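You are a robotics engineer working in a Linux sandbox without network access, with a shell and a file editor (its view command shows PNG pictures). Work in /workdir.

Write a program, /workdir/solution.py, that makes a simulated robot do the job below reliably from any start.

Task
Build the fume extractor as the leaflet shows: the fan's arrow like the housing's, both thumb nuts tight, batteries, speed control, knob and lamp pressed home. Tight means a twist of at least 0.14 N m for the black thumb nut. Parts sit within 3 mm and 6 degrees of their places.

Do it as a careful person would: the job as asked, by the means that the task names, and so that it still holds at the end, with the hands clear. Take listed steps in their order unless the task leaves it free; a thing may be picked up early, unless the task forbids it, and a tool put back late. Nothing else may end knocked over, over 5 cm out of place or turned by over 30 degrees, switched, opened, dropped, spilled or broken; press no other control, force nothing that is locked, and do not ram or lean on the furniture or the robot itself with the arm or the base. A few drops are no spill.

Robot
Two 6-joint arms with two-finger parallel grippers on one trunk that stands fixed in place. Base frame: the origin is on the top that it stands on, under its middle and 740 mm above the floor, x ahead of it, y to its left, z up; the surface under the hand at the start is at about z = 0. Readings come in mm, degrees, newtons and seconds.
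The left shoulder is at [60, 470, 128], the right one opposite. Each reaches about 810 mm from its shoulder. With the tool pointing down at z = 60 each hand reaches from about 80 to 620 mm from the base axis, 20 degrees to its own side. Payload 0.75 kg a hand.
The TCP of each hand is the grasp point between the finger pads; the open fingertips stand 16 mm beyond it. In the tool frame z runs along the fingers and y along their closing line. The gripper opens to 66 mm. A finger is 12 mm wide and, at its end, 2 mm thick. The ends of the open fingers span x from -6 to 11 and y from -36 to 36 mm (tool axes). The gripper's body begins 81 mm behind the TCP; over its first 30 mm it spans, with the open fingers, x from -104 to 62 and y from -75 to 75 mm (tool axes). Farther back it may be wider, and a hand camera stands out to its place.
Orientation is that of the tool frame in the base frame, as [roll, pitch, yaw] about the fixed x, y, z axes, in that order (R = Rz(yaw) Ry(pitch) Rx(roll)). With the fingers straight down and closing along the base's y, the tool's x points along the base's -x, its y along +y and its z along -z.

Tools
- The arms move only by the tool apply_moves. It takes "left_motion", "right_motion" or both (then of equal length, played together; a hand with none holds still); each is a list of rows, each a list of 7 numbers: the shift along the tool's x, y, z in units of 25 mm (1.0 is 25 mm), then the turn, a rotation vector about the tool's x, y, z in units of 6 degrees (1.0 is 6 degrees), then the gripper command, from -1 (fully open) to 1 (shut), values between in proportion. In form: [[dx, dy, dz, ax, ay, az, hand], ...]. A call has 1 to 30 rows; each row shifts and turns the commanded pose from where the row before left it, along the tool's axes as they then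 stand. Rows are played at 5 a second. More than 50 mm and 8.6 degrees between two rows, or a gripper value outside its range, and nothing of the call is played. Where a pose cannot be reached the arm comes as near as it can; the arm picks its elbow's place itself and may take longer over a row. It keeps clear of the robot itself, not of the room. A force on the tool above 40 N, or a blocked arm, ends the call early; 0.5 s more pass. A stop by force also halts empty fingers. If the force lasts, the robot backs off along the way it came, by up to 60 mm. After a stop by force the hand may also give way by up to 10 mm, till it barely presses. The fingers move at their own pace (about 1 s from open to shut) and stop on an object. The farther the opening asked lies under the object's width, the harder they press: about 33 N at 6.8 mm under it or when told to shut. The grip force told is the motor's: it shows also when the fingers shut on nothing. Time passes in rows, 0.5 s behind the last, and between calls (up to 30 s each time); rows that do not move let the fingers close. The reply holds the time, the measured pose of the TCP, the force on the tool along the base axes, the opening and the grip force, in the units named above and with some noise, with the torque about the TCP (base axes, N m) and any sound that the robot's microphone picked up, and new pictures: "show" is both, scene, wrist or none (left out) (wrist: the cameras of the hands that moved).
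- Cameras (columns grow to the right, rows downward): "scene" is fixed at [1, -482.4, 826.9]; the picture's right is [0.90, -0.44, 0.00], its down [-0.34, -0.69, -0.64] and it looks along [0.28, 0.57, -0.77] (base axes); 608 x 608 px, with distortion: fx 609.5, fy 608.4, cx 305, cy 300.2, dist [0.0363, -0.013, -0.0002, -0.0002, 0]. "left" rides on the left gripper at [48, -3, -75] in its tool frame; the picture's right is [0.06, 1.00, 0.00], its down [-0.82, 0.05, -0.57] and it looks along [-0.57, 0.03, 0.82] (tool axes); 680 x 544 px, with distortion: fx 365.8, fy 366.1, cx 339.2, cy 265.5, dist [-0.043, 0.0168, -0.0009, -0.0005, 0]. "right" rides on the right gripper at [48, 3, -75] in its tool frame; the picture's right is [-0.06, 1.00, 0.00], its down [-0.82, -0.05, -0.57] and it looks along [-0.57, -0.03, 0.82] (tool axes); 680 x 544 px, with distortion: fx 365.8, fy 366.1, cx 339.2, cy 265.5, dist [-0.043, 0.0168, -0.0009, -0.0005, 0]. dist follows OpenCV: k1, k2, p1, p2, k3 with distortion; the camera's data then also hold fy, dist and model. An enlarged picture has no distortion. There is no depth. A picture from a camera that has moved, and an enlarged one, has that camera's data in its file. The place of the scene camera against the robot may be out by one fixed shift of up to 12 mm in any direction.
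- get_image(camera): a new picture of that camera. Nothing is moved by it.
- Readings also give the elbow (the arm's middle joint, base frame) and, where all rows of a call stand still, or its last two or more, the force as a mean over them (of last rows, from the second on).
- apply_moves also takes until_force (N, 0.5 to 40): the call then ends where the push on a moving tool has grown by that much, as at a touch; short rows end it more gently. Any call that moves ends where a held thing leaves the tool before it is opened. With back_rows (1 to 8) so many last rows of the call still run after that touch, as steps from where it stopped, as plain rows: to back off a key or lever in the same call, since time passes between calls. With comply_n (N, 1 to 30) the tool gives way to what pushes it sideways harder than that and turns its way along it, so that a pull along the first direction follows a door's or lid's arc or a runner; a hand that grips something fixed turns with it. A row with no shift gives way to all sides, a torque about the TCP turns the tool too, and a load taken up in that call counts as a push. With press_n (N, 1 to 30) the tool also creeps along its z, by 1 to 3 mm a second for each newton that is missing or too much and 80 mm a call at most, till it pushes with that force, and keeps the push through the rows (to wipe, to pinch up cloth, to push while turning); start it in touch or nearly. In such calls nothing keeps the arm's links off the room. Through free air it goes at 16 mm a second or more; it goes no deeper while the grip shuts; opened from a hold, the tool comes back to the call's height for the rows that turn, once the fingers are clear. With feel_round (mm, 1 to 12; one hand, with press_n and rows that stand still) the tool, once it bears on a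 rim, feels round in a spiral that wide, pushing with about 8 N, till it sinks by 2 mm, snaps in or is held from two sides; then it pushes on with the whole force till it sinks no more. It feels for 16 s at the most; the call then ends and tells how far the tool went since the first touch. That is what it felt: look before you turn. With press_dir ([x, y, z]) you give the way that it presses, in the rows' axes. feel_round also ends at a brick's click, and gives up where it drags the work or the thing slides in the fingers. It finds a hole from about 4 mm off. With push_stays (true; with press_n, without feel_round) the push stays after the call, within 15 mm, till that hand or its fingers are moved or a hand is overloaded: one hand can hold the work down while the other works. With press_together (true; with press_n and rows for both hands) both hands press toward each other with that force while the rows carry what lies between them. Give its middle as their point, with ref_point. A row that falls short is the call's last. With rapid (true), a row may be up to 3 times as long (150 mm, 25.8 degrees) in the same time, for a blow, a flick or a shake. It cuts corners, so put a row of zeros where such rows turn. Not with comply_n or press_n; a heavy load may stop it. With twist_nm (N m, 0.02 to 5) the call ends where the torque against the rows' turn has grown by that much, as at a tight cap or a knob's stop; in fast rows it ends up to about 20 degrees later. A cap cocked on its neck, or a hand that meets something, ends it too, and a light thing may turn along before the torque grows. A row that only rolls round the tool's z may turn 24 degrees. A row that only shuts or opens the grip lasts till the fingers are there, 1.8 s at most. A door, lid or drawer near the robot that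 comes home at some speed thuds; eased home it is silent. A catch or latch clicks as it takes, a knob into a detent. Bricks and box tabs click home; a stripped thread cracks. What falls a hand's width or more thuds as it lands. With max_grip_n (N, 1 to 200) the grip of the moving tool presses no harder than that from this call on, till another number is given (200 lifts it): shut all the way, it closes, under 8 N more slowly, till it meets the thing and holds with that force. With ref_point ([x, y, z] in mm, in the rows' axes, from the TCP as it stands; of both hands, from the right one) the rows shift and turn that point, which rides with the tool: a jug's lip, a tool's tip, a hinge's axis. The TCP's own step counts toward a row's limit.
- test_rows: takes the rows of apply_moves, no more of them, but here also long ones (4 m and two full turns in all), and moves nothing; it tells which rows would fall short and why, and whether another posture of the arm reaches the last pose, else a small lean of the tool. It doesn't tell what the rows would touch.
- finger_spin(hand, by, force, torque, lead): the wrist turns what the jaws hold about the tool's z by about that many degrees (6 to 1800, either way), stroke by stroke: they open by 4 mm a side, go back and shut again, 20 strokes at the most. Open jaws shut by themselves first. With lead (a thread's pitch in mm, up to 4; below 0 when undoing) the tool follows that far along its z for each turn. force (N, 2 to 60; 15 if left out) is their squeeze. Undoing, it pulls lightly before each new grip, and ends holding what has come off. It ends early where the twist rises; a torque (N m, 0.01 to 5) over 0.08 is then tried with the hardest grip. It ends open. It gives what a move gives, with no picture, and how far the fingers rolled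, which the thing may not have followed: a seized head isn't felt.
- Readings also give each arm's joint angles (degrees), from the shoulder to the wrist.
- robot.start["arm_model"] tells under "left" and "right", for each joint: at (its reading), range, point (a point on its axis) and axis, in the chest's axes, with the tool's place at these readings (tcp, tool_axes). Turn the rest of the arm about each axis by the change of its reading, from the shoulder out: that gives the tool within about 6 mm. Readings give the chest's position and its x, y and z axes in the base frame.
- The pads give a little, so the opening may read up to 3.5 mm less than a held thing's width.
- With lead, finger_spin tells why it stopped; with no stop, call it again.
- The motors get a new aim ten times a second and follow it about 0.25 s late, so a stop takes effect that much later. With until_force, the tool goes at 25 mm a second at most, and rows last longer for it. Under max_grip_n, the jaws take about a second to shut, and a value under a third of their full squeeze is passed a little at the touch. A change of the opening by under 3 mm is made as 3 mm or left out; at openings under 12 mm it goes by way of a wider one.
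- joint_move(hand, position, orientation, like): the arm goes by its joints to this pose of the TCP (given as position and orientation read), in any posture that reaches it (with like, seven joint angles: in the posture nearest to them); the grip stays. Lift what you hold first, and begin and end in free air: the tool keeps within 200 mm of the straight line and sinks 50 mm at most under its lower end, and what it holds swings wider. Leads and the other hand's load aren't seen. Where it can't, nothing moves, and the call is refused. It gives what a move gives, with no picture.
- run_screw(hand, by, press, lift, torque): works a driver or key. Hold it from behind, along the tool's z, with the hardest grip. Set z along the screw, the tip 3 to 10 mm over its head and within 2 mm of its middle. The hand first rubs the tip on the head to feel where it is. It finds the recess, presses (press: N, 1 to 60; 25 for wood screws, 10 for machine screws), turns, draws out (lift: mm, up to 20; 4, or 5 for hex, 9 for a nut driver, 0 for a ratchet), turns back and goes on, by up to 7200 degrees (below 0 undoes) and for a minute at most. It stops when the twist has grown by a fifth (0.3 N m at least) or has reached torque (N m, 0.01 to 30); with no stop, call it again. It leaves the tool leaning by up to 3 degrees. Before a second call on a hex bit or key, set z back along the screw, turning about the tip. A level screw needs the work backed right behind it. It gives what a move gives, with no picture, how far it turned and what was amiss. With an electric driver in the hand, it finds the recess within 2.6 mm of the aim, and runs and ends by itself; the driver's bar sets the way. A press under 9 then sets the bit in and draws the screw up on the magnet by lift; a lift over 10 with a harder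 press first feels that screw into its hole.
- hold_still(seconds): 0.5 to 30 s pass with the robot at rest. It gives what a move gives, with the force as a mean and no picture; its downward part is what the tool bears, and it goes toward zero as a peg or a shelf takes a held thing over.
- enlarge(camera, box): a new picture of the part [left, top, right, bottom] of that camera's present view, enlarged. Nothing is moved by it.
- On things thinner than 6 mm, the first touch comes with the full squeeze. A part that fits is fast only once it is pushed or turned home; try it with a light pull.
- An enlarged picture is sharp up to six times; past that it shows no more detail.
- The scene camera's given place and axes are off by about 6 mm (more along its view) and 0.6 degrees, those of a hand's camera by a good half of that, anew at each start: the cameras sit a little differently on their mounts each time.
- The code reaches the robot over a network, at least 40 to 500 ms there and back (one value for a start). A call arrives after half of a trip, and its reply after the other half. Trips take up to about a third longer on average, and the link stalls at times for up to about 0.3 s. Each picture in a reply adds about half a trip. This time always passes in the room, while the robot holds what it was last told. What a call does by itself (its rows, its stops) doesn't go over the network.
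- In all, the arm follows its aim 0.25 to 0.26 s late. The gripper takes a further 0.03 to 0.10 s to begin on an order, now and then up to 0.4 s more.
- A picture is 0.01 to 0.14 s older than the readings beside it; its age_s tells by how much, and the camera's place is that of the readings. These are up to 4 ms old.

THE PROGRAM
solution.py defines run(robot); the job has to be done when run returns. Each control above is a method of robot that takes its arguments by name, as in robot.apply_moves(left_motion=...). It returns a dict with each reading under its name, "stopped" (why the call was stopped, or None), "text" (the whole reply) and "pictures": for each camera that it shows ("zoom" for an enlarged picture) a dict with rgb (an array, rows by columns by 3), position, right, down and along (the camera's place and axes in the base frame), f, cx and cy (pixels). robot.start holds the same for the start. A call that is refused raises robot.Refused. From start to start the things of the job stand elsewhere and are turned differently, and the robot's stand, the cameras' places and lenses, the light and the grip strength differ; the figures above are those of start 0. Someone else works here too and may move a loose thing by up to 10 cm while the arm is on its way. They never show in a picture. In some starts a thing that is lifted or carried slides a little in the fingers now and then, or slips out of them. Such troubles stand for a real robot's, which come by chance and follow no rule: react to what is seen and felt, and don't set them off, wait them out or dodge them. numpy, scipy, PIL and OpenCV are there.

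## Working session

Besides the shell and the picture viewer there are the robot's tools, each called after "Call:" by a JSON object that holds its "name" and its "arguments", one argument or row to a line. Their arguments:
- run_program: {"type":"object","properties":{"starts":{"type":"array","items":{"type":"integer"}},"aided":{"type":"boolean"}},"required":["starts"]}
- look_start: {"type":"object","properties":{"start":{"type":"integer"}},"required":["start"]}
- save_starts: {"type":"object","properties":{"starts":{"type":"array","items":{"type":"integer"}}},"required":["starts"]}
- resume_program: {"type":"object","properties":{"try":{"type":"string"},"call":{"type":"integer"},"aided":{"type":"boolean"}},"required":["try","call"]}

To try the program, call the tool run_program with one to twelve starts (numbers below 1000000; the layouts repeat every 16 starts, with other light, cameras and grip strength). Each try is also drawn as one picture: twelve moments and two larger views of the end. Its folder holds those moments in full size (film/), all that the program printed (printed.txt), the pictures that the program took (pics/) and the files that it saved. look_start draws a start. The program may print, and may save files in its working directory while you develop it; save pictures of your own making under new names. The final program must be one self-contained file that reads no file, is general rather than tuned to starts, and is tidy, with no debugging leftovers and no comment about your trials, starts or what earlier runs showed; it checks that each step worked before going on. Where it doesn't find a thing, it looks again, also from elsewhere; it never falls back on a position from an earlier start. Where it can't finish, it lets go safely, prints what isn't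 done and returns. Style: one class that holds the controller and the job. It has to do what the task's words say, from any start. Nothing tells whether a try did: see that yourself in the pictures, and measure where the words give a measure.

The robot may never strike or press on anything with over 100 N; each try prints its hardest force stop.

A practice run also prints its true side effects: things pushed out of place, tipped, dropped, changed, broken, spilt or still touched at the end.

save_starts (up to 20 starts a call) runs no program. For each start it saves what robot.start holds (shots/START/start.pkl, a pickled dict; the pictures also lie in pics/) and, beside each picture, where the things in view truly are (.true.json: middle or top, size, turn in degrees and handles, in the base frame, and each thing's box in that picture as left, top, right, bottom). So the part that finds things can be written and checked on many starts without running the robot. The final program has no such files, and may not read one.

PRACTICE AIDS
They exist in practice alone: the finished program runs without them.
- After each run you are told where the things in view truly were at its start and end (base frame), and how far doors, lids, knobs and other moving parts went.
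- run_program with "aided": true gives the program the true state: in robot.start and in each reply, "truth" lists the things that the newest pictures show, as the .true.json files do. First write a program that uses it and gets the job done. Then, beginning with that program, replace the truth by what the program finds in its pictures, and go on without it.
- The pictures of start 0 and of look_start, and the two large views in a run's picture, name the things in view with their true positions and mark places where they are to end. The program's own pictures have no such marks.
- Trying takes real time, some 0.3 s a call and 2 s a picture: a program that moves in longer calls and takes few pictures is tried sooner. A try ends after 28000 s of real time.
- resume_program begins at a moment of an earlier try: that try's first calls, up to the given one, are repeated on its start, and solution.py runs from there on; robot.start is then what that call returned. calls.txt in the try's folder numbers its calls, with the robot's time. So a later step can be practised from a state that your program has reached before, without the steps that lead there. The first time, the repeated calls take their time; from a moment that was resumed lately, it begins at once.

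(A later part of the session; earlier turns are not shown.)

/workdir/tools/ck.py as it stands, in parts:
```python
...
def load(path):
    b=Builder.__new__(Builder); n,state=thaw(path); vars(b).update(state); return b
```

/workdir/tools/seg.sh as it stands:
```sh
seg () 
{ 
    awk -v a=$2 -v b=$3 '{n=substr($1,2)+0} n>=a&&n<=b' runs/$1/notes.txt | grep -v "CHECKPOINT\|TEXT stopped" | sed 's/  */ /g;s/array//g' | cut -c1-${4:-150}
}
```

```bash
cd /workdir && cat src/85_handling.py src/90_job.py src/99_end.py; cat dev/common.py dev/full.py; cat tools/build.py
```

```text
    # ------------------------------------------------------------ handling

    def widest_gap(self, maps, tool, width, gaps):
        """The widest of some gaps by which the fingers can stand off a part without meeting anything."""
        fitting = [gap for gap in gaps if clearance(maps, tool[None], *gripper_points(width + gap))[0] > 0]
        return max(fitting[0] if fitting else gaps[-1], 12.5 - width)

    def approach(self, arm, tool, offset, speed=44.0):
        """Brings the tool to some offset from a pose at which it is to work."""
        self.attempt = (arm, tool)
        self.travel(self.use(arm), self.within_reach(arm, shifted(tool, offset)), speed)

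    def sight_part(self, arm, part, reaches):
        """Looks at a part from where the hand is. Returns its pose as the hand has to meet it."""
        view = self.look(arm)
        result = judged([view], part.kind, part.pose, self.bodies(part), [4, 4, 1, 1.5, 1.5, 5], reaches)
        if result.belief > 0.5:
            part.pose = nearest_twin(part.kind, result.pose, part.pose)
        elif not self.relocate([view], part):
            if result.belief < 0.38:
                raise Lost(f"the {part.kind.name} is not where it was", part)
            part.pose = nearest_twin(part.kind, result.pose, part.pose)
        return self.tool(arm) @ inverse(view.tool) @ part.pose

    def pick(self, move):
        """Takes a part from where it lies and lifts it clear."""
        arm, part, kind = move.arm, move.part, move.part.kind
        hold = inverse(part.pose) @ move.pick
        up = unit(Z - move.pick[2, 1] * move.pick[:3, 1])
        gap = self.widest_gap(self.maps(part), move.pick, move.width, (22, 16, 12, 9, 7))
        tips = carry(move.pick, gripper_points(move.width + gap)[0])[:, 2].min()
        clear = carry(part.pose, kind.form.corners)[:, 2].max() - tips + 4
        offsets = np.outer(clear + np.arange(22, 80, 8), up)
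        room = clearance(self.maps(), np.array([shifted(move.pick, by) for by in offsets]), *gripper_points(OPEN))
        arm.opening = OPEN
        self.approach(arm, move.pick, offsets[np.minimum(room, 2).argmax()])
        first = self.sight_part(arm, part, (14, 7, 3))
        if np.abs(difference(first @ hold, move.pick)).max() > 9:
            raise Trouble(f"the {kind.name} has shifted")
        arm.opening = min(move.width + gap, OPEN)
        self.glide(arm, shifted(first @ hold, up * clear), 12.0, still=2)
        goal = self.sight_part(arm, part, (7, 3)) @ hold
        point = carry(goal, PAD)
        self.settle(arm, shifted(goal, up * clear), point + up * clear, within=min(1.2, gap / 8))
        self.glide(arm, goal, 7.0)
        if self.settle(arm, goal, point, within=0.9, tries=3) > 3.5:
            raise Trouble(f"the fingers do not get to the {kind.name}")
        in_hand = inverse(self.tool(arm)) @ goal @ inverse(hold)
        self.set_opening(arm, 0)
        if not max(move.width - 4.5, 1.5) < arm.width < move.width + 2:
            raise Lost(f"the fingers missed the {kind.name}", part)
        squeezed = in_hand @ hold
        in_hand = nudged(in_hand, np.r_[-carry(squeezed, PAD)[1] * Y, turn_vector(swing(squeezed[:3, 1], Y))],
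                         carry(squeezed, PAD))
        arm.held = Record(part=part, in_hand=in_hand, width=move.width)
        part.origin, part.pose = part.pose, None
        self.lift(arm, 22.0, up)

    def within_reach(self, arm, tool):
        """The joints for a tool pose; if it is out of reach, for the same point with the tool leaning a little."""
        toward = unit(np.cross(Z, arm.shoulder[:3, 3] - tool[:3, 3]))
        options = self.joints_for(arm, np.array([nudged(tool, np.r_[0, 0, 0, toward * lean], carry(tool, PAD))
                                                 for lean in np.arange(0, 25, 1.5)]))
        return options[np.minimum(leeway(options), 1).argmax()]

    def lift(self, arm, height, up=Z):
        start = self.tool(arm)
        path = np.array([self.within_reach(arm, shifted(start, up * h)) for h in np.linspace(0, height, 8)])
        self.follow(arm, paced(np.unwrap(path, axis=0, period=360), 10.0), learn=False)

    def sight_load(self, arm):
        """Measures how the held part sits in the fingers, where it may have slid."""
        held, view = arm.held, self.look(arm)
        form, others, axes = held.part.kind.form, self.bodies(), np.kron(np.eye(2), view.tool[:3, :3])
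        hold = axes @ np.diag(np.array([3, 0.7, 3, 1, 4, 1.5]) ** -2) @ axes.T + np.diag([1.0, 1, 0, 0, 0, 0])
        pivot, expected = carry(view.tool, PAD), view.tool @ held.in_hand

        def worth(result):
            slip = difference(result.pose, expected, pivot) / [30, 30, 30, 14, 14, 14]
            return np.sqrt(result.count) * (result.score - 0.3) * np.exp(-np.linalg.norm(slip))

        best = fit([view], form, expected, hold, others, pivot=pivot, reaches=(8, 4, 3), limit=400)
        if best.score < 0.72:
            starts = [nudged(expected, np.r_[-slide * Z, twist * view.tool[:3, 1]], pivot)
                      for slide, twist in itertools.product((-3, 0, 3, 6, 9), (0, -10, 10))]
            starts += sweep(view, form, expected, others, 30, (-3, 0, 3), (0.94, 1, 1.06), 4)
            best = max([best] + [fit([view], form, start, hold, others, expected, pivot, (10, 5, 3), 400)
                                 for start in starts], key=worth)
        if best.score > 0.35:
            held.in_hand = inverse(view.tool) @ best.pose
        return best.score

    def push(self, arm, goal, force, rows=4, speed=6.0):
        """Moves the tool down toward a pose, with a force that builds up on the last part of the way."""
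        start = self.tool(arm)
        step = difference(goal, start)
        path = paced(self.joints_for(arm, np.array([nudged(start, step * s) for s in np.linspace(0, 1, 12)])), speed)
        press = np.outer(np.r_[np.zeros(len(path)), np.linspace(0, force, rows + 1)[1:]], [0, 0, -1, 0, 0, 0])
        return self.follow(arm, np.vstack([path, np.tile(path[-1], (rows, 1))]), still=2, press=press)

    def relax(self, arm):
        """Takes all force off the tool, where it is."""
        self.follow(arm, np.tile(self.joints(arm), (2, 1)), learn=False)

    def release(self, arm):
        """Lets go of the held part and draws the fingers up clear of it."""
        kind, tool = arm.held.part.kind, self.tool(arm)
        width = np.ptp(kind.form.corners @ arm.held.in_hand[1, :3]) if kind.round else arm.held.width
        opening = width + self.widest_gap(self.maps(), tool, width, (16, 12, 9, 6, 4))
        part = self.give_up_load(arm)
        self.set_opening(arm, opening)
        tips = carry(tool, gripper_points(round(opening))[0])[:, 2].min()
        self.lift(arm, carry(part.pose, kind.form.corners)[:, 2].max() - tips + 20)

    def bring(self, arm, goal, height):
        """Carries the held part to some height over a pose, and returns the nearest twin of that pose."""
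        held = arm.held
        self.approach(arm, goal @ inverse(held.in_hand), Z * height, 36.0)
        self.sight_load(arm)
        return nearest_twin(held.part.kind, goal, self.tool(arm) @ held.in_hand)

    def put_down(self, arm, goal):
        goal = self.bring(arm, goal, 22)
        tool = goal @ inverse(arm.held.in_hand)
        self.glide(arm, shifted(tool, 5 * Z), 8.0)
        self.settle(arm, shifted(tool, 5 * Z), within=1.5, tries=2)
        self.push(arm, shifted(tool, -Z), 1.5, rows=1, speed=3.0)
        self.relax(arm)
        self.release(arm)


    # ------------------------------------------------------------ the job

    @staticmethod
    def in_guides(part, seat):
        miss = difference(nearest_twin(part.kind, part.pose, seat), seat)
        return np.linalg.norm(miss[:2]) < 4 and -4 < miss[2] < part.kind.entry - 2 and np.linalg.norm(miss[3:]) < 10

    def carry_out(self, move):
        """Picks a part up and seats it or sets it down; returns a view of the result."""
        self.pick(move)
        (self.insert if move.seating else self.put_down)(move.arm, move.goal)
        return self.look(move.arm)

    def next_move(self, parts, step, aside=False):
        """The easiest move for one of some parts; None if a part has been slid to a better place instead."""
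        moves = [move for move in (self.plan(part, step, aside) for part in parts) if move]
        move = min(moves, key=lambda move: move.cost, default=None)
        part = move.part if move else parts[0]
        if (move is None or move.doubtful) and self.shove(part, STEPS[:step] if aside else ()):
            return None
        if move is None:
            raise Lost(f"the {part.kind.name} lies where it can't be grasped", part)
        return move

    def advance(self, step):
        """Does the next thing that a step of the leaflet needs; tells whether the step is done."""
        kind, seat = STEPS[step][0], self.seat(step)
        parts = [part for part in self.parts if part.kind is kind and not part.fitted]
        if all(part.pose is None for part in parts):
            self.recover(parts[0], seat)
        parts, views = [part for part in parts if part.pose is not None], []
        if kind is FAN and abs(parts[0].pose[2, 1]) > 0.8:
            self.stand_up(parts[0])
            return False
        if kind is FAN:
            self.read_arrow(parts[0])
        part = next((part for part in parts if self.in_guides(part, seat)), None)
        if part is None:
            move = self.next_move(parts, step)
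            if move is None:
                return False
            part, views = move.part, [self.carry_out(move)]
            if not move.seating:
                self.confirm(part, views)
                return False
        height = self.gauge(part, step, views)
        if kind is FAN:
            self.read_arrow(part, views)
            if not self.in_guides(part, seat):
                raise Trouble("the fan's arrow points the wrong way")
        if kind is NUT:
            self.tighten(part, step)
        else:
            self.press_home(part, step, height)
        part.fitted = True
        return True

    def confirm(self, part, views):
        """Measures where a part has come to rest that was set down."""
        result = locate(views, part.kind, levelled(part.kind, part.pose), self.bodies(part), (10, 6, 3))
        if result.belief > 0.55:
            part.pose = nearest_twin(part.kind, result.pose, part.pose, part.kind.lookalikes)
        elif not self.examine(part):
            raise Lost(f"the {part.kind.name} did not stay where it was put", part)

    def make_way(self, step):
        """Moves a part aside that the parts fitted before it would put out of reach."""
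        part = self.parts[step]
        if part.pose is None or self.within_grasp(part.kind, part.pose, self.maps(part, STEPS[:step])):
            return True
        move = self.next_move([part], step, aside=True)
        if move:
            self.confirm(part, [self.carry_out(move)])
        return move is not None

    def back_off(self):
        """Puts back what is held, and opens and lifts a hand that is down among the things."""
        for arm in self.arms:
            if arm.held:
                self.relax(arm)
                self.lift(arm, 25.0)
                self.put_down(arm, arm.held.part.origin)
            elif self.headroom(arm, self.joints(arm)[None])[0] < 25:
                arm.opening = min(arm.opening, arm.width)
                self.relax(arm)
                self.set_opening(arm, arm.width + 8, max_grip_n=200)
                self.lift(arm, 40.0)

    def persist(self, action, step, failures=8):
        """Repeats an action till it reports success. After a failure it notes the setback, backs off and finds
        what was lost."""
        lost = trouble = None
        for _ in range(30):
            try:
                if trouble:
                    self.back_off()
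                if lost:
                    self.recover(lost, self.seat(step))
                lost = trouble = self.attempt = None
                if action(step):
                    return
            except (Trouble, self.robot.Refused) as error:
                failures, trouble, lost = failures - 1, error, getattr(error, "part", lost)
                print(f"{STEPS[step][0].name}: {error}")
                if self.attempt:
                    self.attempt[0].setbacks.append(self.attempt[1])
                if not failures:
                    break
        raise Trouble(f"the {STEPS[step][0].name} could not be fitted")

    def withdraw(self):
        """Lets go and takes both hands well clear."""
        self.back_off()
        for arm in self.arms:
            arm.opening = OPEN
            self.travel(arm, PARK)

    def build(self):
        done = 0
        try:
            self.inventory(self.survey())
            for step in range(len(STEPS)):
                if STEPS[step][0] in (NUT, *PUSH_FITS):
                    with contextlib.suppress(Trouble):
                        self.persist(self.make_way, step, 3)
            for step in range(len(STEPS)):
                self.persist(self.advance, step)
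                done += 1
            print("The fume extractor is built.")
        except (Trouble, self.robot.Refused) as error:
            print(f"Stopped: {error}. Not done:", ", ".join(kind.name for kind, _ in STEPS[done:]))
        for _ in range(3):
            with contextlib.suppress(Trouble, self.robot.Refused):
                return self.withdraw()


def run(robot):
    Builder(robot).build()


import pickle, time, io, os, sys, traceback
np.set_printoptions(precision=2, suppress=True, linewidth=200)
KINDS = {k.name: k for k, _ in STEPS}
NOTES = None; LIMIT = 3200
def note(*a):
    print(f'[{ROBOT.n} {ROBOT.clock:.0f}s]', *a, file=NOTES, flush=True)
class Logged:
    def __init__(s, robot): s.r = robot; s.start = robot.start; s.Refused = robot.Refused; s.log = []; s.n = 0; s.clock = robot.start.get('clock', 0)
    def __getattr__(s, name):
        def call(**k):
            r = getattr(s.r, name)(**k); s.n += 1; s.clock = r.get('clock', s.clock); s.last = r
            s.log.append((name, k, {a: b for a, b in r.items() if a != 'pictures'}))
            if r.get('stopped'): note('   STOP', name, r['stopped'])
            extra = [l for l in r.get('text', '').split('\n') if not l.startswith(('clock', 'left_', 'right_', 'chest', 'left joints', 'right joints', 'stops so far'))]
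            if any(extra): note('   TEXT', ' / '.join(extra)[:400])
            if s.clock > LIMIT: raise SystemExit
            return r
        return call
def slim(v): return Record(**{**vars(v), 'smooth': None, 'slopes': None, 'masks': None, 'ground': None, 'novel': None})
class P(pickle.Pickler):
    def persistent_id(s, o):
        if isinstance(o, Record):
            for n, k in KINDS.items():
                if o is k: return ('k', n)
                if o is k.form: return ('f', n)
        if isinstance(o, np.ndarray) and o.ndim == 3 and o.size > 500000:
            return ('i', cv2.imencode('.png', o)[1].tobytes()) if o.dtype == np.uint8 else ('n', 0)
        if isinstance(o, np.ndarray) and o.ndim == 2 and o.size > 200000: return ('n', 0)
class U(pickle.Unpickler):
    def persistent_load(s, p):
        return None if p[0] == 'n' else cv2.imdecode(np.frombuffer(p[1], np.uint8), 1) if p[0] == 'i' else KINDS[p[1]] if p[0] == 'k' else KINDS[p[1]].form
    def find_class(s, m, n): return globals()[n] if 'run_path' in m else super().find_class(m, n)
def thaw(path):
    n, state = U(open(path, 'rb')).load()
    for v in state.get('recent', []): v.smooth = cv2.GaussianBlur(v.rgb.astype(np.float32), (0, 0), .7)
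    return n, state
def checkpoint(b, tag='', full=False):
    state = {k: v for k, v in vars(b).items() if k != 'robot' and not callable(v)}
    state['cached_maps'] = (None, None)
    state.pop('last_view', 0)
    P(open(f'ck{ROBOT.n}.pkl', 'wb')).dump((ROBOT.n, state)); note('CHECKPOINT', tag)
def begin(robot, resume=None):
    global ROBOT, NOTES
    ROBOT = Logged(robot); NOTES = open('notes.txt', 'w')
    if resume:
        b = Builder.__new__(Builder); ROBOT.n, state = thaw(resume); vars(b).update(state); b.robot = ROBOT
    else: b = Builder(ROBOT)
    os.makedirs('looks', exist_ok=True)
    def wrap(name, after):
        f = getattr(b, name)
        def g(*a, **k):
            before = {arm.side: (b.tool(arm), arm.held and arm.held.in_hand) for arm in b.arms}
            r = f(*a, **k); after(before, r, *a[:after.__code__.co_argcount - 2]); return r
        setattr(b, name, g)
    def keep(view, bodies):
        im = view.rgb.copy()
        for form, where, c in bodies:
            for u, v in trace(view, form, where, [(f, w) for f, w, _ in bodies if f is not form], 2500).pixels.round().astype(int): im[v, u] = c
        cv2.imwrite(f'looks/{ROBOT.n}.jpg', im[..., ::-1], [1, 92])
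    def everything(): return [(f, w, (255, 0, 255) if f is b.site else (0, 255, 255)) for f, w in b.bodies() if f is not TABLE]
    def looked(before, view, arm):
        b.last_view = view; note('look', arm.side[0], f'{view.score:.2f}', difference(view.tool, before[arm.side][0]), 'H', difference(b.housing, np.eye(4))[[0, 1, 5]]); record_look(b, arm, view, ROBOT.n)
    def loaded(before, r, arm):
        h = arm.held; note('  load', f'{r:.2f}', 'change', difference(h.in_hand, before[arm.side][1], PAD), 'total', difference(h.in_hand, vars(h).setdefault('first', before[arm.side][1]), PAD), 'w', arm.width)
        keep(b.last_view, everything() + [(h.part.kind.form, b.last_view.tool @ h.in_hand, (0, 255, 0))])
    def sighted(before, r, arm, part, *a):
        note('  part', part.kind.name, carry(part.pose, part.kind.middle), 'axis', part.pose[:3, 2]); keep(b.last_view, everything())
    wrap('look', looked); wrap('sight_load', loaded); wrap('sight_part', sighted)
    wrap('settle', lambda before, r, arm, goal, point=None: note('  settle from', difference(before[arm.side][0], goal, point), 'to', difference(b.tool(arm), goal, point)))
    wrap('push', lambda before, r, arm, goal, force, *a: note('  push', force, 'miss', difference(b.tool(arm), goal, carry(goal, arm.held.in_hand[:3, 3] if arm.held else PAD)), 'F', ROBOT.last[arm.side + '_force']))
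    wrap('follow', lambda before, r, arm, path, **k: note('  followed', len(path), difference(b.tool(arm), arm.shoulder @ forward(path[-1])), ROBOT.last[arm.side + '_force']) if sys._getframe(2).f_code.co_name in ('slide', 'tip_up') else 0)
    wrap('set_opening', lambda before, r, arm, o, *a: note('  opening', round(o, 1), arm.width, 'moved', difference(b.tool(arm), before[arm.side][0])))
    def spy(name, before=None, after=None):
        f = getattr(b, name)
        def g(*a, **k):
            if before: before(*a)
            try: r = f(*a, **k)
            except Exception as e:
                if not getattr(e, 'told', 0): note('TROUBLE in', name, repr(e), [s.name for s in traceback.extract_tb(e.__traceback__) if s.name != 'g'][-4:]); e.told = 1
                raise
            if after: after(r, *a)
            return r
        setattr(b, name, g)
    def where(p): return None if p.pose is None else (carry(p.pose, p.kind.middle).round(1), p.pose[:3, 2])
    def inventoried(r, views):
        for p in b.parts: note('  have', p.kind.name, where(p))
        b.recent = views; checkpoint(b, 'inventory'); b.recent = []
    def gauged(r, part, step, views):
        v = b.last_view; seat = b.seat(step); q = judged([v], part.kind, part.pose, b.bodies(part), [.1] * 6, (3,))
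        note('GAUGE', part.kind.name, f'{r:.1f} q{q.belief:.2f}', difference(nearest_twin(part.kind, part.pose, seat), seat)); b.keep(v)
    def found(r, part, *a):
        note('FOUND', part.kind.name, where(part))
        b.keep(b.last_view)
        checkpoint(b, 'found')
    def searched(r, views, part, *a):
        if getattr(b, 'searching', 0): b.recent = views; checkpoint(b, f'search {part.kind.name} {r}'); b.recent = []
    spy('inventory', after=inventoried); spy('pick', tell); spy('gauge', after=gauged); spy('back_off', lambda: note('BACK OFF'))
    spy('advance', after=lambda r, step: checkpoint(b, f'DONE {step} {STEPS[step][0].name}' if r else f'in {step}')); spy('make_way'); spy('withdraw')
    spy('recover', lambda p, s: (note('RECOVER', p.kind.name, where(p)), setattr(b, 'searching', 1)), found); spy('find_in', after=searched)
    spy('find_at', after=lambda r, views, part, w: r and note('  at hint', part.kind.name))
    spy('confirm', after=lambda r, p, v: (note('  lies', where(p)), b.keep(v[0]))); spy('examine', after=lambda r, p, *a: (note('EXAMINE', p.kind.name, r, where(p)), b.keep(b.last_view)))
    spy('press_down', lambda p, f: note('PRESS DOWN', p.kind.name, f)); spy('stand_up', lambda p: note('STAND UP', where(p))); spy('shove', lambda p, *a: note('SHOVE', p.kind.name, where(p)), lambda r, *a: note('SHOVED', r)); spy('slide', lambda p, plan: note('SLIDE', plan.arm.side, plan.opening, 'tilt', round(angle_between(plan.tools[0][:3, 2], -Z)), 'to', carry(plan.goal, p.kind.middle)))
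    spy('stroke', after=lambda r, arm, axis, end, *a: note('  stroke to', end, r, 'got', arm.read[5].round(1), 'off', carry(b.tool(arm), NUT_GRIP) - axis[:3, 3], 'T', ROBOT.last[arm.side + '_torque'], 'F', ROBOT.last[arm.side + '_force'], 'w', arm.width, ROBOT.last[arm.side + '_gripper_force']))
    b.keep = lambda v: keep(v, everything())
    return b
def end(): pickle.dump(ROBOT.log, open('log.pkl', 'wb')); pickle.dump(LOOKS, open('looks.pkl', 'wb')); note('cpu', round(time.process_time()), 'MB', __import__('resource').getrusage(0).ru_maxrss // 1024)
def tell(m): note('PLAN', m.part.kind.name, m.arm.side, 'w', m.width, 'tilt', round(angle_between(m.pick[:3, 2], -Z)), '->', round(angle_between((m.goal @ inverse(m.part.pose) @ m.pick)[:3, 2], -Z)), 'seat' if m.seating else m.goal[:3, 3], 'cost', round(m.cost))
def which_start(robot):
    def key(s): return np.r_[s['left_position'], s['right_position'], s['pictures']['scene']['position']]
    return int(np.argmin([np.abs(key(pickle.load(open(f'/workdir/shots/{i}/start.pkl', 'rb'))) - key(robot.start)).sum() for i in range(16)]))
LOOKS = []
def record_look(b, arm, view, n):
    f, stack, names = sys._getframe(1), [], None
    while f:
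        if f.f_code.co_name not in ('g', 'looked', 'look', '<lambda>', 'go_on', 'persist', 'build', 'run', '<module>'):
            stack.append(f.f_code.co_name)
            if names is None and 'part' in f.f_locals and f.f_locals['part'] is not None: names = [i for i, p in enumerate(b.parts) if p is f.f_locals['part']]
        f = f.f_back
    LOOKS.append(dict(n=n, side=arm.side, at=view.at, tool=view.tool, opening=arm.held.width if arm.held else arm.width, stack=stack, part=names and names[0], score=view.score,
                      held=arm.held and ([p is arm.held.part for p in b.parts].index(True), arm.held.in_hand), poses=[p.pose for p in b.parts], fitted=[p.fitted for p in b.parts], housing=b.housing))

def run(robot):
    b = begin(robot); note('start', os.getcwd())
    try: b.build()
    except SystemExit: note('FAILED time'); print('FAILED time')
    except Exception: note('CRASH', traceback.format_exc()); raise
    finally: note('END'); end()
import glob,sys
def source(last='99',extra=''):
    return ''.join(open(f).read() for f in sorted(glob.glob('/workdir/src/[0-9]*.py')) if f.split('/')[-1][:2]<=last)+extra
if __name__=='__main__':
    open('/workdir/solution.py','w').write(source('99',''.join(open(f).read() for f in sys.argv[1:])))
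```

```bash
cd /workdir && . tools/seg.sh; grep -n "TROUBLE\|DONE\|GAUGE thumb" runs/020_start28/notes.txt | cut -c1-200; seg 020_start28 555 640 170 | grep -v "settle\|look " | head -90
```

```text
57:[63 174s] TROUBLE in stand_up Lost('the fan did not stand up') ['stand_up', 'tip_up']
82:[96 250s] TROUBLE in advance Lost("the fan's arrow can't be seen") ['advance', 'read_arrow']
159:[193 452s] CHECKPOINT DONE 0 fan
181:[220 500s] CHECKPOINT DONE 1 fleece filter
203:[246 543s] CHECKPOINT DONE 2 pleated filter
225:[274 588s] CHECKPOINT DONE 3 carbon filter
248:[297 630s] CHECKPOINT DONE 4 grille
270:[327 676s] CHECKPOINT DONE 5 grille
290:[352 716s] CHECKPOINT DONE 6 lid
309:[374 756s] GAUGE thumb nut 5.1 q0.87 [ 0.23  0.03  5.1  -0.06  0.04  0.01]
376:[458 1005s] GAUGE thumb nut 1.6 q0.88 [ 0.11  0.27  1.58 -0.05  0.09 -0.01]
377:[458 1005s] TROUBLE in advance Trouble('the thumb nut is not tight') ['advance', 'tighten']
380:[460 1008s] GAUGE thumb nut 1.3 q0.86 [ 0.04  0.31  1.3  -0.12  0.09 -0.  ]
416:[498 1087s] GAUGE thumb nut 0.2 q0.81 [ 0.18  0.36  0.2   0.01 -0.1  -0.  ]
417:[498 1087s] CHECKPOINT DONE 7 thumb nut
437:[524 1132s] GAUGE thumb nut 5.5 q0.80 [-0.19 -0.32  5.46 -0.08 -0.35 -0.01]
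526:[632 1449s] TROUBLE in advance Trouble('the thumb nut is not tight') ['advance', 'tighten']
532:[641 1468s] GAUGE thumb nut 0.4 q0.86 [-0.1   0.26  0.37 -0.15 -0.3  -0.02]
587:[701 1569s] GAUGE thumb nut -0.0 q0.81 [ 0.22  0.33 -0.05  0.23 -0.26 -0.01]
588:[701 1569s] CHECKPOINT DONE 8 thumb nut
632:[759 1693s] CHECKPOINT DONE 9 battery
674:[814 1797s] CHECKPOINT DONE 10 battery
717:[874 1922s] CHECKPOINT DONE 11 speed control
746:[909 2002s] CHECKPOINT DONE 12 lamp
780:[949 2066s] CHECKPOINT DONE 13 knob
[555 1236s] opening 38.0 38.3 moved [ 0.1 0.1 -0. 0. 0. -0. ]
[556 1245s] stroke to -108.0 False got -107.6 off [ 2.06 -0.04 0.82] T [0.03, 0.12, -0.16] F [8.3, -14.1, 0.5] w 38.3 0.0
[559 1248s] opening 0 20.2 moved [ 0. 0.69 -2. 0.01 0. -0.31]
[560 1258s] stroke to 108.0 False got 107.8 off [-0.76 0. -1.94] T [-0.1, -0.08, 0.14] F [3.5, -6.0, -1.9] w 20.2 27.0
[561 1260s] opening 38.0 38.3 moved [ 0. 0.1 0. 0. 0. -0. ]
[562 1270s] stroke to -108.0 False got -107.5 off [ 1.57 -0.73 1.22] T [0.01, 0.08, -0.14] F [8.0, -14.4, 1.7] w 38.3 0.0
[568 1275s] opening 0 20.0 moved [-0.2 0.1 -0. 0.07 0.07 0.1 ]
[569 1288s] stroke to 108.0 False got 107.6 off [-0.02 -0.03 -0.28] T [0.01, 0.11, 0.16] F [5.3, -9.0, 2.9] w 20.0 26.4
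[570 1290s] opening 38.0 38.1 moved [ 0. -0. 0. 0. 0. 0.]
[571 1300s] stroke to -108.0 False got -107.5 off [1.53 0.18 1.02] T [-0.07, -0.04, -0.15] F [4.1, -8.7, -1.3] w 38.1 0.0
[574 1303s] opening 0 20.0 moved [-0.21 -0.5 -0.71 -0.07 0.07 -0. ]
[575 1309s] stroke to 108.0 False got 107.5 off [-0.2 0.28 -2.55] T [0.16, 0.11, 0.17] F [6.5, -14.6, 3.5] w 20.2 26.9
[576 1310s] opening 38.0 38.3 moved [-0. -0.21 -0.4 -0.08 -0.11 -0.4 ]
[577 1320s] stroke to -108.0 False got -107.6 off [ 0.63 -0.77 1.21] T [-0.03, 0.01, -0.12] F [6.5, -12.6, 0.9] w 38.3 0.0
[581 1324s] opening 0 20.0 moved [-0.1 -0.1 1. -0.14 0. 0. ]
[582 1333s] stroke to 108.0 False got 107.8 off [-0.31 0.27 -0.07] T [0.02, 0.0, 0.15] F [4.7, -11.9, 1.6] w 20.0 27.0
[583 1334s] opening 38.0 38.1 moved [ 0. -0. 0. 0. 0. 0.]
[584 1343s] stroke to -108.0 False got -107.8 off [ 1.24 -0.37 1.42] T [-0.06, 0.03, -0.1] F [5.1, -10.1, 0.2] w 38.1 0.0
[587 1346s] opening 0 20.2 moved [-0.59 0.7 -0.99 0.15 0. -0.3 ]
[588 1353s] stroke to 108.0 False got 107.6 off [-0.83 -0.09 -1.57] T [0.2, 0.12, 0.17] F [7.7, -14.3, 3.8] w 20.2 27.6
[589 1355s] opening 38.0 38.3 moved [-0. -0. -0.1 -0. 0. -0. ]
[590 1366s] stroke to -108.0 False got -107.6 off [ 1.19 -0.46 1.02] T [-0.08, 0.0, -0.12] F [4.5, -9.2, -0.3] w 38.3 0.3
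[593 1369s] opening 0 20.2 moved [-0.6 0.1 -1.29 0.36 0.07 -0.3 ]
[594 1376s] stroke to 108.0 False got 107.6 off [-1.36 0.46 -2.78] T [-0.07, -0.05, 0.16] F [3.0, -5.3, -1.8] w 20.2 26.8
[595 1377s] opening 38.0 38.3 moved [ 0. 0.1 0. 0. 0. -0. ]
[596 1387s] stroke to -108.0 False got -107.6 off [ 0.89 -0.59 1.32] T [-0.07, -0.01, -0.09] F [5.4, -10.4, 1.3] w 38.3 0.0
[599 1390s] opening 0 20.2 moved [-1.09 0.3 -0.2 0.28 0.14 -0.1 ]
[600 1393s] STOP apply_moves stopped in row 5 (left hand): the torque grew by the amount asked; the commanded pose is now the measured one
[600 1393s] stroke to 108.0 True got -74.2 off [-0.53 -0.06 0.51] T [-0.13, 0.0, -0.18] F [0.6, 0.9, -0.2] w 20.2 27.6
[602 1395s] opening 38.0 38.3 moved [ 0.2 -0.4 -0. -0.1 -0.02 0.1 ]
[603 1398s] stroke to -108.0 False got -107.6 off [ 0.78 -0.11 0.82] T [-0.03, 0.07, -0.18] F [7.9, -12.5, 1.5] w 38.3 0.0
[605 1400s] opening 0 20.5 moved [-1.29 0.4 0.1 0.14 0.14 -0. ]
[606 1405s] stroke to -78.0 False got -77.8 off [ 0.14 -0.21 -0.19] T [0.04, -0.07, 0.26] F [-4.6, 8.4, 2.1] w 20.2 27.3
[607 1407s] opening 38.0 38.3 moved [ 0. 0. -0. 0. 0. -0.1]
[608 1409s] stroke to -108.0 False got -107.6 off [0.33 0.82 0.62] T [0.04, 0.1, -0.14] F [8.4, -14.6, 2.3] w 38.3 0.2
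[610 1412s] opening 0 20.2 moved [-0.1 0.4 0.11 0.07 -0.07 0. ]
[611 1413s] STOP apply_moves stopped in row 3 (left hand): the torque grew by the amount asked; the commanded pose is now the measured one
[611 1413s] stroke to 108.0 True got -103.4 off [0.45 0.93 0.42] T [-0.11, 0.0, -0.25] F [4.5, -6.0, 5.7] w 20.7 27.1
[613 1415s] opening 38.0 37.6 moved [ 0.1 -0.2 0.1 -0.08 -0.07 0.1 ]
[614 1416s] stroke to -108.0 False got -107.5 off [-0.35 0.3 0.71] T [-0.04, -0.12, -0.16] F [4.4, -9.2, -0.8] w 37.6 0.1
[616 1418s] opening 0 20.2 moved [-0.1 0.2 0.21 0.14 -0. 0. ]
[617 1423s] stroke to -78.0 False got -77.4 off [1.06 0.28 0.11] T [0.03, 0.05, 0.12] F [-5.8, 9.0, 1.9] w 20.0 26.7
[618 1425s] opening 38.0 38.1 moved [ 0.1 0. -0. 0. 0. -0.1]
[619 1427s] stroke to -108.0 False got -107.7 off [-0.01 0.59 0.92] T [-0.07, 0.0, -0.13] F [4.9, -8.9, 0.2] w 38.1 0.2
[621 1430s] opening 0 20.2 moved [-0.1 0. 0.3 0.07 0.07 0. ]
[622 1431s] STOP apply_moves stopped in row 3 (left hand): the torque grew by the amount asked; the commanded pose is now the measured one
[622 1431s] stroke to 108.0 True got -103.0 off [0.13 0.65 0.82] T [-0.08, 0.06, -0.32] F [4.7, -8.3, 6.5] w 20.7 26.9
[624 1433s] opening 38.0 37.6 moved [ 0.2 -0. 0.2 -0.08 -0.07 0.1 ]
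[625 1434s] stroke to -108.0 False got -107.6 off [-0.05 -0.61 1.12] T [0.05, -0.06, -0.1] F [6.3, -12.5, 1.3] w 37.6 0.0
[627 1436s] opening 0 20.2 moved [-0.89 0.7 -0.2 0.14 0.14 -0. ]
[628 1442s] stroke to -78.0 False got -77.7 off [ 0.61 0.19 -0.09] T [-0.09, -0.11, 0.17] F [-5.1, 8.0, 0.8] w 20.2 26.8
[629 1444s] opening 38.0 38.3 moved [ 0. 0. -0. 0. 0. 0.]
[630 1446s] stroke to -108.0 False got -107.5 off [0.04 0.7 0.82] T [0.07, 0.1, -0.13] F [8.1, -15.3, 0.8] w 38.3 0.0
[632 1449s] TROUBLE in advance Trouble('the thumb nut is not tight') ['advance', 'tighten']
[632 1449s] BACK OFF
[634 1452s] opening 46.3 46.2 moved [ 0.1 -0.2 0. -0.07 -0.07 -0. ]
```

```bash
cd /workdir && grep -h "GAUGE thumb" runs/01[789]_*/notes.txt runs/020_*/notes.txt | awk '{print $5}' | tr '\n' ' '; echo; for d in runs/01[78]_* runs/020_*; do echo -n "$d: "; grep "GAUGE thumb" $d/notes.txt | awk '{printf "%s %s ", $6, $7}'; echo; done
```

```text
nut nut nut nut nut nut nut nut nut nut nut nut nut nut nut nut nut nut nut nut nut nut nut nut nut nut nut nut nut nut nut nut nut nut nut nut nut nut nut nut nut nut nut nut nut nut nut nut nut nut nut nut nut nut nut nut nut nut nut nut nut nut nut nut nut nut nut nut nut nut nut nut nut nut nut nut nut nut 
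runs/017_start1: 4.7 q0.87 -0.3 q0.82 4.4 q0.81 -0.1 q0.89 
runs/017_start10: 4.2 q0.82 -0.0 q0.85 5.3 q0.82 -0.0 q0.79 
runs/017_start2: 4.9 q0.84 -0.1 q0.76 4.5 q0.81 -0.4 q0.80 
runs/017_start4: 4.9 q0.82 -0.4 q0.83 5.7 q0.87 -0.1 q0.76 
runs/017_start6: 4.9 q0.85 -0.1 q0.61 5.2 q0.83 0.6 q0.81 0.1 q0.82 
runs/017_start9: 5.5 q0.82 -0.5 q0.70 5.2 q0.85 -0.1 q0.69 
runs/018_start16: 4.7 q0.80 0.3 q0.79 4.8 q0.82 0.1 q0.86 
runs/018_start19: 3.9 q0.83 0.4 q0.86 5.0 q0.77 1.7 q0.57 0.3 q0.86 0.0 q0.81 
runs/018_start21: 4.9 q0.83 0.7 q0.62 4.8 q0.74 0.2 q0.79 
runs/018_start23: 4.5 q0.83 0.6 q0.83 5.4 q0.83 -0.2 q0.83 
runs/018_start24: 4.7 q0.86 1.0 q0.92 5.7 q0.87 0.1 q0.76 
runs/018_start27: 4.1 q0.82 -0.2 q0.87 5.0 q0.80 -0.1 q0.82 
runs/020_start28: 5.1 q0.87 1.6 q0.88 1.3 q0.86 0.2 q0.81 5.5 q0.80 0.4 q0.86 -0.0 q0.81 
runs/020_start29: 3.7 q0.80 -0.1 q0.69 5.2 q0.81 -0.5 q0.77 
runs/020_start30: 4.1 q0.87 0.8 q0.84 5.0 q0.77 0.2 q0.80 
runs/020_start31: 4.3 q0.86 -0.7 q0.83 4.7 q0.82 0.1 q0.90 
runs/020_start39: 4.7 q0.85 0.4 q0.82 4.2 q0.81 0.3 q0.86 
runs/020_start40: 4.3 q0.83 -0.1 q0.81 4.6 q0.84 -0.2 q0.88 
```

```bash
cd /workdir && . tools/seg.sh; seg 020_start28 641 701 170 | grep -v "settle\|look \|opening" | head -60; python3 - <<'E'
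import pickle
for s in (28,29,30,31,39,40):
    log=pickle.load(open(f'/workdir/runs/020_start{s}/log.pkl','rb'))
    f=[max(r['left_gripper_force'],r['right_gripper_force']) for n,k,r in log]
    print(s,max(f),[ (k['max_grip_n'],round(max(r['left_gripper_force'],r['right_gripper_force']))) for n,k,r in log if k.get('max_grip_n',200)<200][-12:])
E
```

```text
[641 1468s] GAUGE thumb nut 0.4 q0.86 [-0.1 0.26 0.37 -0.15 -0.3 -0.02]
[649 1483s] STOP apply_moves stopped in row 7 (left hand): the torque grew by the amount asked; the commanded pose is now the measured one
[649 1483s] stroke to 108.0 True got -69.4 off [ 0.79 0.09 -0.31] T [-0.08, 0.05, -0.23] F [1.0, 0.4, 1.2] w 20.5 27.2
[652 1488s] stroke to -108.0 False got -107.4 off [-0.15 -0.53 0.49] T [0.04, 0.01, -0.13] F [6.0, -11.7, 1.0] w 38.3 0.0
[655 1496s] stroke to -78.0 False got -77.9 off [-0.34 0.12 0.09] T [-0.08, -0.13, 0.16] F [-5.1, 8.0, 2.1] w 20.2 27.2
[657 1501s] stroke to -108.0 False got -107.7 off [-0.45 0.09 1.1 ] T [-0.08, 0.02, -0.15] F [6.1, -9.9, 0.2] w 38.3 0.0
[660 1504s] STOP apply_moves stopped in row 3 (left hand): the torque grew by the amount asked; the commanded pose is now the measured one
[660 1504s] stroke to 108.0 True got -104.2 off [0.42 0.87 0.99] T [-0.13, 0.06, -0.22] F [5.6, -7.6, 4.8] w 20.2 27.3
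[663 1507s] stroke to -108.0 False got -107.7 off [-1.13 -1.12 0.59] T [0.02, 0.1, -0.11] F [6.5, -8.2, 2.0] w 38.3 0.1
[668 1517s] stroke to -78.0 False got -77.8 off [0.64 0.31 0.19] T [-0.05, -0.11, 0.22] F [-6.4, 9.3, 2.8] w 20.5 26.6
[670 1521s] stroke to -108.0 False got -107.6 off [0.5 0.1 0.69] T [-0.03, 0.06, -0.14] F [7.1, -9.4, 1.1] w 38.5 0.0
[673 1524s] STOP apply_moves stopped in row 3 (left hand): the torque grew by the amount asked; the commanded pose is now the measured one
[673 1524s] stroke to 108.0 True got -102.7 off [0.44 0.71 0.28] T [0.11, 0.12, -0.17] F [6.0, -9.4, 6.4] w 20.5 26.7
[676 1527s] stroke to -108.0 False got -107.8 off [-0.71 -0.5 1.29] T [0.01, 0.08, -0.13] F [5.9, -12.7, 2.0] w 38.3 0.0
[680 1536s] stroke to -78.0 False got -77.9 off [ 1.78 0.74 -0.71] T [-0.12, -0.12, 0.23] F [-7.2, 10.0, 0.6] w 20.7 27.0
[682 1540s] stroke to -108.0 False got -107.5 off [-0.95 -0.69 0.59] T [-0.12, 0.01, -0.12] F [5.7, -8.5, -0.9] w 37.6 0.2
[686 1544s] STOP apply_moves stopped in row 3 (left hand): the torque grew by the amount asked; the commanded pose is now the measured one
[686 1544s] stroke to 108.0 True got -99.4 off [0.93 1.1 0.29] T [-0.15, 0.01, -0.23] F [1.8, -2.8, 2.1] w 20.7 27.3
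[689 1549s] stroke to -108.0 False got -107.2 off [ 0.72 -0.23 0.48] T [0.03, -0.04, -0.12] F [9.0, -14.3, 1.5] w 38.5 0.2
[692 1553s] STOP apply_moves stopped in row 4 (left hand): the torque grew by the amount asked; the commanded pose is now the measured one
[692 1553s] stroke to -78.0 True got -101.3 off [-0.08 0.24 0.3 ] T [0.11, 0.03, -0.17] F [1.9, -2.4, 2.1] w 20.2 26.8
[701 1569s] GAUGE thumb nut -0.0 q0.81 [ 0.22 0.33 -0.05 0.23 -0.26 -0.01]
[701 1569s] PLAN battery right w 38 tilt 37 -> 52 [ 55. -305. 8.] cost 77
28 27.8 [(30.0, 27), (30.0, 27), (34.0, 27), (34.0, 27), (26.0, 27), (26.0, 27), (30.0, 26), (30.0, 27), (34.0, 27), (34.0, 27), (38.0, 26), (38.0, 27)]
29 23.9 [(26.0, 23), (26.0, 23), (26.0, 23), (26.0, 22), (26.0, 23), (26.0, 23), (26.0, 24), (26.0, 23), (26.0, 23), (26.0, 23), (30.0, 24), (30.0, 24)]
30 33.7 [(26.0, 25), (26.0, 25), (26.0, 25), (26.0, 26), (26.0, 25), (26.0, 25), (26.0, 26), (26.0, 26), (26.0, 25), (26.0, 26), (26.0, 26), (26.0, 26)]
31 33.7 [(26.0, 26), (26.0, 25), (26.0, 25), (26.0, 26), (26.0, 26), (26.0, 26), (26.0, 25), (26.0, 26), (26.0, 26), (26.0, 25), (26.0, 26), (26.0, 26)]
39 33.9 [(26.0, 26), (26.0, 26), (26.0, 24), (26.0, 27), (26.0, 25), (26.0, 25), (26.0, 26), (26.0, 26), (26.0, 24), (26.0, 26), (30.0, 33), (30.0, 33)]
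40 33.1 [(26.0, 24), (26.0, 25), (26.0, 24), (26.0, 24), (26.0, 24), (26.0, 25), (26.0, 25), (26.0, 25), (26.0, 25), (26.0, 25), (26.0, 24), (26.0, 24)]
```

```bash
cd /workdir && for d in runs/01[78]_* runs/020_*; do echo -n "$d: "; grep "stroke to" $d/notes.txt | grep -v "to -108" | awk '{ s=($5=="108.0")?"F":"p"; if ($6=="True") printf "%s!%d ", s, $8+108; else printf "%s ", s}'; echo; done
```

```text
runs/017_start1: F F F F F F F F F F F!41 p!6 F F F F F F F F F F!215 p!6 
runs/017_start10: F F F F F F F F F F F!22 p!24 F F F F F F F F F F F!9 p!10 
runs/017_start2: F F F F F F F F F F F!32 p F!3 p!9 F F F F F F F F F F F!188 p F!20 p!20 
runs/017_start4: F F F F F F F F F F F!25 p F!27 p F!29 p!29 F F F F F F F F F F F F!20 p F!21 p!21 
runs/017_start6: F F!89 p F F F F F F F F F!123 p F!23 p!24 F F F F F F F F F F F!34 p F!9 p F!11 p F!13 p F!12 p F!14 p F!16 p!18 
runs/017_start9: F F F F F F F F F F F!19 p!27 F F F F F F F F F F F!49 p F!19 p F!21 p!23 
runs/018_start16: F F F F F F F F F F F F!5 p F!2 p!0 F F F F F F F F F F F!39 p!7 
runs/018_start19: F F F F F F F F F F F!52 p!17 F F F F F F F F F F F!5 p!11 F!50 p F!12 p!15 
runs/018_start21: F F F F F F F F F F F!20 p F!1 p!0 F F F F F F F F F F F!27 p F!28 p!1 
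runs/018_start23: F F F F F F F F F F F!20 p F!20 p!21 F F F F F F F F F F F!17 p F!18 p F!26 p!2 
runs/018_start24: F F F F F F F F F F F!32 p!4 F F F F F F F F F F F!15 p F!19 p!20 
runs/018_start27: F F F F F F F F F F F!18 p!24 F F F F F F F F F F F!49 p!15 
runs/020_start28: F F F F F F F F F F F!26 p!3 F F!2 p F!4 p!1 F F F F F F F F F F F!33 p F!4 p F!5 p F!38 p F!3 p F!5 p F!8 p!6 
runs/020_start29: F F F F F F F F F F F!23 p!27 F F F F F F F F F F!214 p F!89 p!13 
runs/020_start30: F F F F F F F F F F F!28 p!7 F F F F F F F F F F F!44 p!10 
runs/020_start31: F F F F F F F F F F F!29 p F!1 p F!1 p!0 F F F F F F F F F F F F!23 p!26 
runs/020_start39: F F F F F F F F F F F!13 p!17 F F F F F F F F F F!208 p F!6 p!13 
runs/020_start40: F F F F F F F F F F F!37 p!2 F F F F F F F F F F F!7 p!9 
```

```bash
cd /workdir && grep -n "SHOVE\|SLIDE\|followed\|EXAMINE\|have batt\|PLAN batt" runs/020_start39/notes.txt | cut -c1-190 | head -50; echo; grep -n "STAND\|SLIDE\|followed\|EXAMINE fan\|have fan\|FOUND" runs/020_start28/notes.txt | cut -c1-190 | head -30
```

```text
33:[38 93s]   have battery (array([ 86.4, -43.4,  18. ]), array([ 0.3 ,  0.95, -0.  ]))
34:[38 93s]   have battery (array([   2.2, -335.3,   18. ]), array([ 0.22, -0.97,  0.  ]))
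39:[38 93s] SHOVE battery (array([ 86.4, -43.4,  18. ]), array([ 0.3 ,  0.95, -0.  ]))
40:[38 93s] SLIDE right 25.036161549123065 tilt 9 to [114.61 -33.13  18.  ]
43:[45 136s]   followed 6 [-8.11  5.88  1.28  0.29 -0.07  0.73] [-16.5, -16.3, 7.2]
46:[51 147s] EXAMINE battery True (array([ 90.6, -40.4,  18. ]), array([ 0.3 ,  0.95, -0.  ]))
47:[51 147s] SHOVED True
48:[51 147s] SHOVE battery (array([ 90.6, -40.4,  18. ]), array([ 0.3 ,  0.95, -0.  ]))
49:[51 147s] SLIDE right 24.806759108837895 tilt 9 to [113.63 -59.7   18.  ]
52:[57 164s]   followed 6 [-3.54  7.46  1.52  1.59 -0.65  0.98] [7.3, 13.4, 7.1]
55:[63 175s] EXAMINE battery True (array([ 91.1, -41.1,  18. ]), array([ 0.29,  0.96, -0.  ]))
56:[63 175s] SHOVED True
57:[63 175s] SHOVE battery (array([ 91.1, -41.1,  18. ]), array([ 0.29,  0.96, -0.  ]))
58:[63 175s] SLIDE right 24.101777253896117 tilt 18 to [ 96.34 -11.54  18.  ]
61:[69 189s]   followed 6 [ 5.98 -3.98  2.79  0.46 -0.01 -0.72] [-8.2, -12.1, 7.6]
64:[76 201s] EXAMINE battery True (array([ 93.2, -36. ,  18. ]), array([0.26, 0.96, 0.  ]))
65:[76 201s] SHOVED True
66:[76 201s] SHOVE battery (array([ 93.2, -36. ,  18. ]), array([0.26, 0.96, 0.  ]))
67:[76 201s] SLIDE right 22.284489178760964 tilt 9 to [108.23 -61.96  18.  ]
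70:[82 218s]   followed 6 [-6.03 11.15  2.    1.85 -1.14  0.79] [4.4, 8.2, 8.5]
73:[88 229s] EXAMINE battery True (array([ 94.1, -37.2,  18. ]), array([0.25, 0.97, 0.  ]))
74:[88 229s] SHOVED True
75:[88 229s] SHOVE battery (array([ 94.1, -37.2,  18. ]), array([0.25, 0.97, 0.  ]))
76:[88 229s] SLIDE right 22.418846981862416 tilt 18 to [109.11 -11.22  18.  ]
79:[94 245s]   followed 6 [ 4.18 -2.14  2.21  0.5  -0.2  -0.62] [-12.2, -15.9, 6.7]
82:[100 256s] EXAMINE battery True (array([ 97.6, -31.4,  18. ]), array([ 0.25,  0.97, -0.  ]))
83:[100 256s] SHOVED True
84:[100 256s] PLAN battery left w 38 tilt 15 -> 15 [-317.5   270.31   10.  ] cost 149
102:[129 325s]   followed 23 [-5.48 -1.58  2.16  0.06  0.64 -0.29] [-6.5, 9.4, 18.3]
105:[135 335s] EXAMINE fan True (array([-130. ,  175.1,   48. ]), array([-0.01, -1.  , -0.  ]))
459:[557 1367s] PLAN battery left w 38 tilt 38 -> 53 [ 65. 215.   8.] cost 73
475:[580 1414s] PLAN battery left w 20 tilt 7 -> 7 seat cost 8
495:[602 1462s] PLAN battery right w 38 tilt 0 -> 0 [-237.5  -220.31   10.  ] cost 79
511:[623 1509s] PLAN battery left w 38 tilt 40 -> 52 seat cost 41
589:[735 1736s] EXAMINE lamp True (array([ -44.5, -305.9,   16.2]), array([ 0.14, -0.99,  0.07]))

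26:[40 113s]   have fan (array([-198.2,  -15. ,   12.6]), array([ 0.85, -0.53, -0.  ]))
41:[40 113s] STAND UP (array([-198.2,  -15. ,   12.6]), array([ 0.85, -0.53, -0.  ]))
42:[40 113s] SLIDE left 50.0 tilt 0 to [-184.    150.     12.61]
45:[45 134s]   followed 26 [ 0.32 -7.04  1.37 -1.82 -0.48 -0.35] [1.8, -8.8, 8.2]
48:[51 143s] EXAMINE fan True (array([-184. ,  142.3,   12.6]), array([ 1.  , -0.01,  0.  ]))
50:[51 143s] STAND UP (array([-184. ,  142.3,   12.6]), array([ 1.  , -0.01,  0.  ]))
53:[57 164s]   followed 23 [-7.19 -1.08  1.76  0.12  0.45 -0.7 ] [-7.4, 8.7, 17.0]
56:[63 174s] EXAMINE fan False (array([-130.4,  142.3,   47.7]), array([ 0.  , -0.01, -1.  ]))
64:[71 192s] EXAMINE fan True (array([-181.3,  140.4,   12.6]), array([ 0.09, -1.  ,  0.  ]))
66:[71 192s] FOUND fan (array([-181.3,  140.4,   12.6]), array([ 0.09, -1.  ,  0.  ]))
68:[71 192s] STAND UP (array([-181.3,  140.4,   12.6]), array([ 0.09, -1.  ,  0.  ]))
71:[76 207s]   followed 23 [-10.12  -0.83   1.56   0.42   1.07  -0.93] [-7.0, 8.3, 19.7]
74:[82 217s] EXAMINE fan True (array([-129.5,  140.5,   47.4]), array([-0.01, -1.  , -0.01]))
90:[107 272s] EXAMINE fan False (array([-129. ,  140.4,   46.2]), array([-0.,  0.,  1.]))
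93:[111 280s] EXAMINE fan False (array([-129.6,  140.6,   48. ]), array([-0., -0.,  1.]))
99:[119 305s] EXAMINE fan True (array([-129.3,  140.7,   47.1]), array([-0., -0.,  1.]))
101:[119 305s] FOUND fan (array([-129.3,  140.7,   47.1]), array([-0., -0.,  1.]))
```

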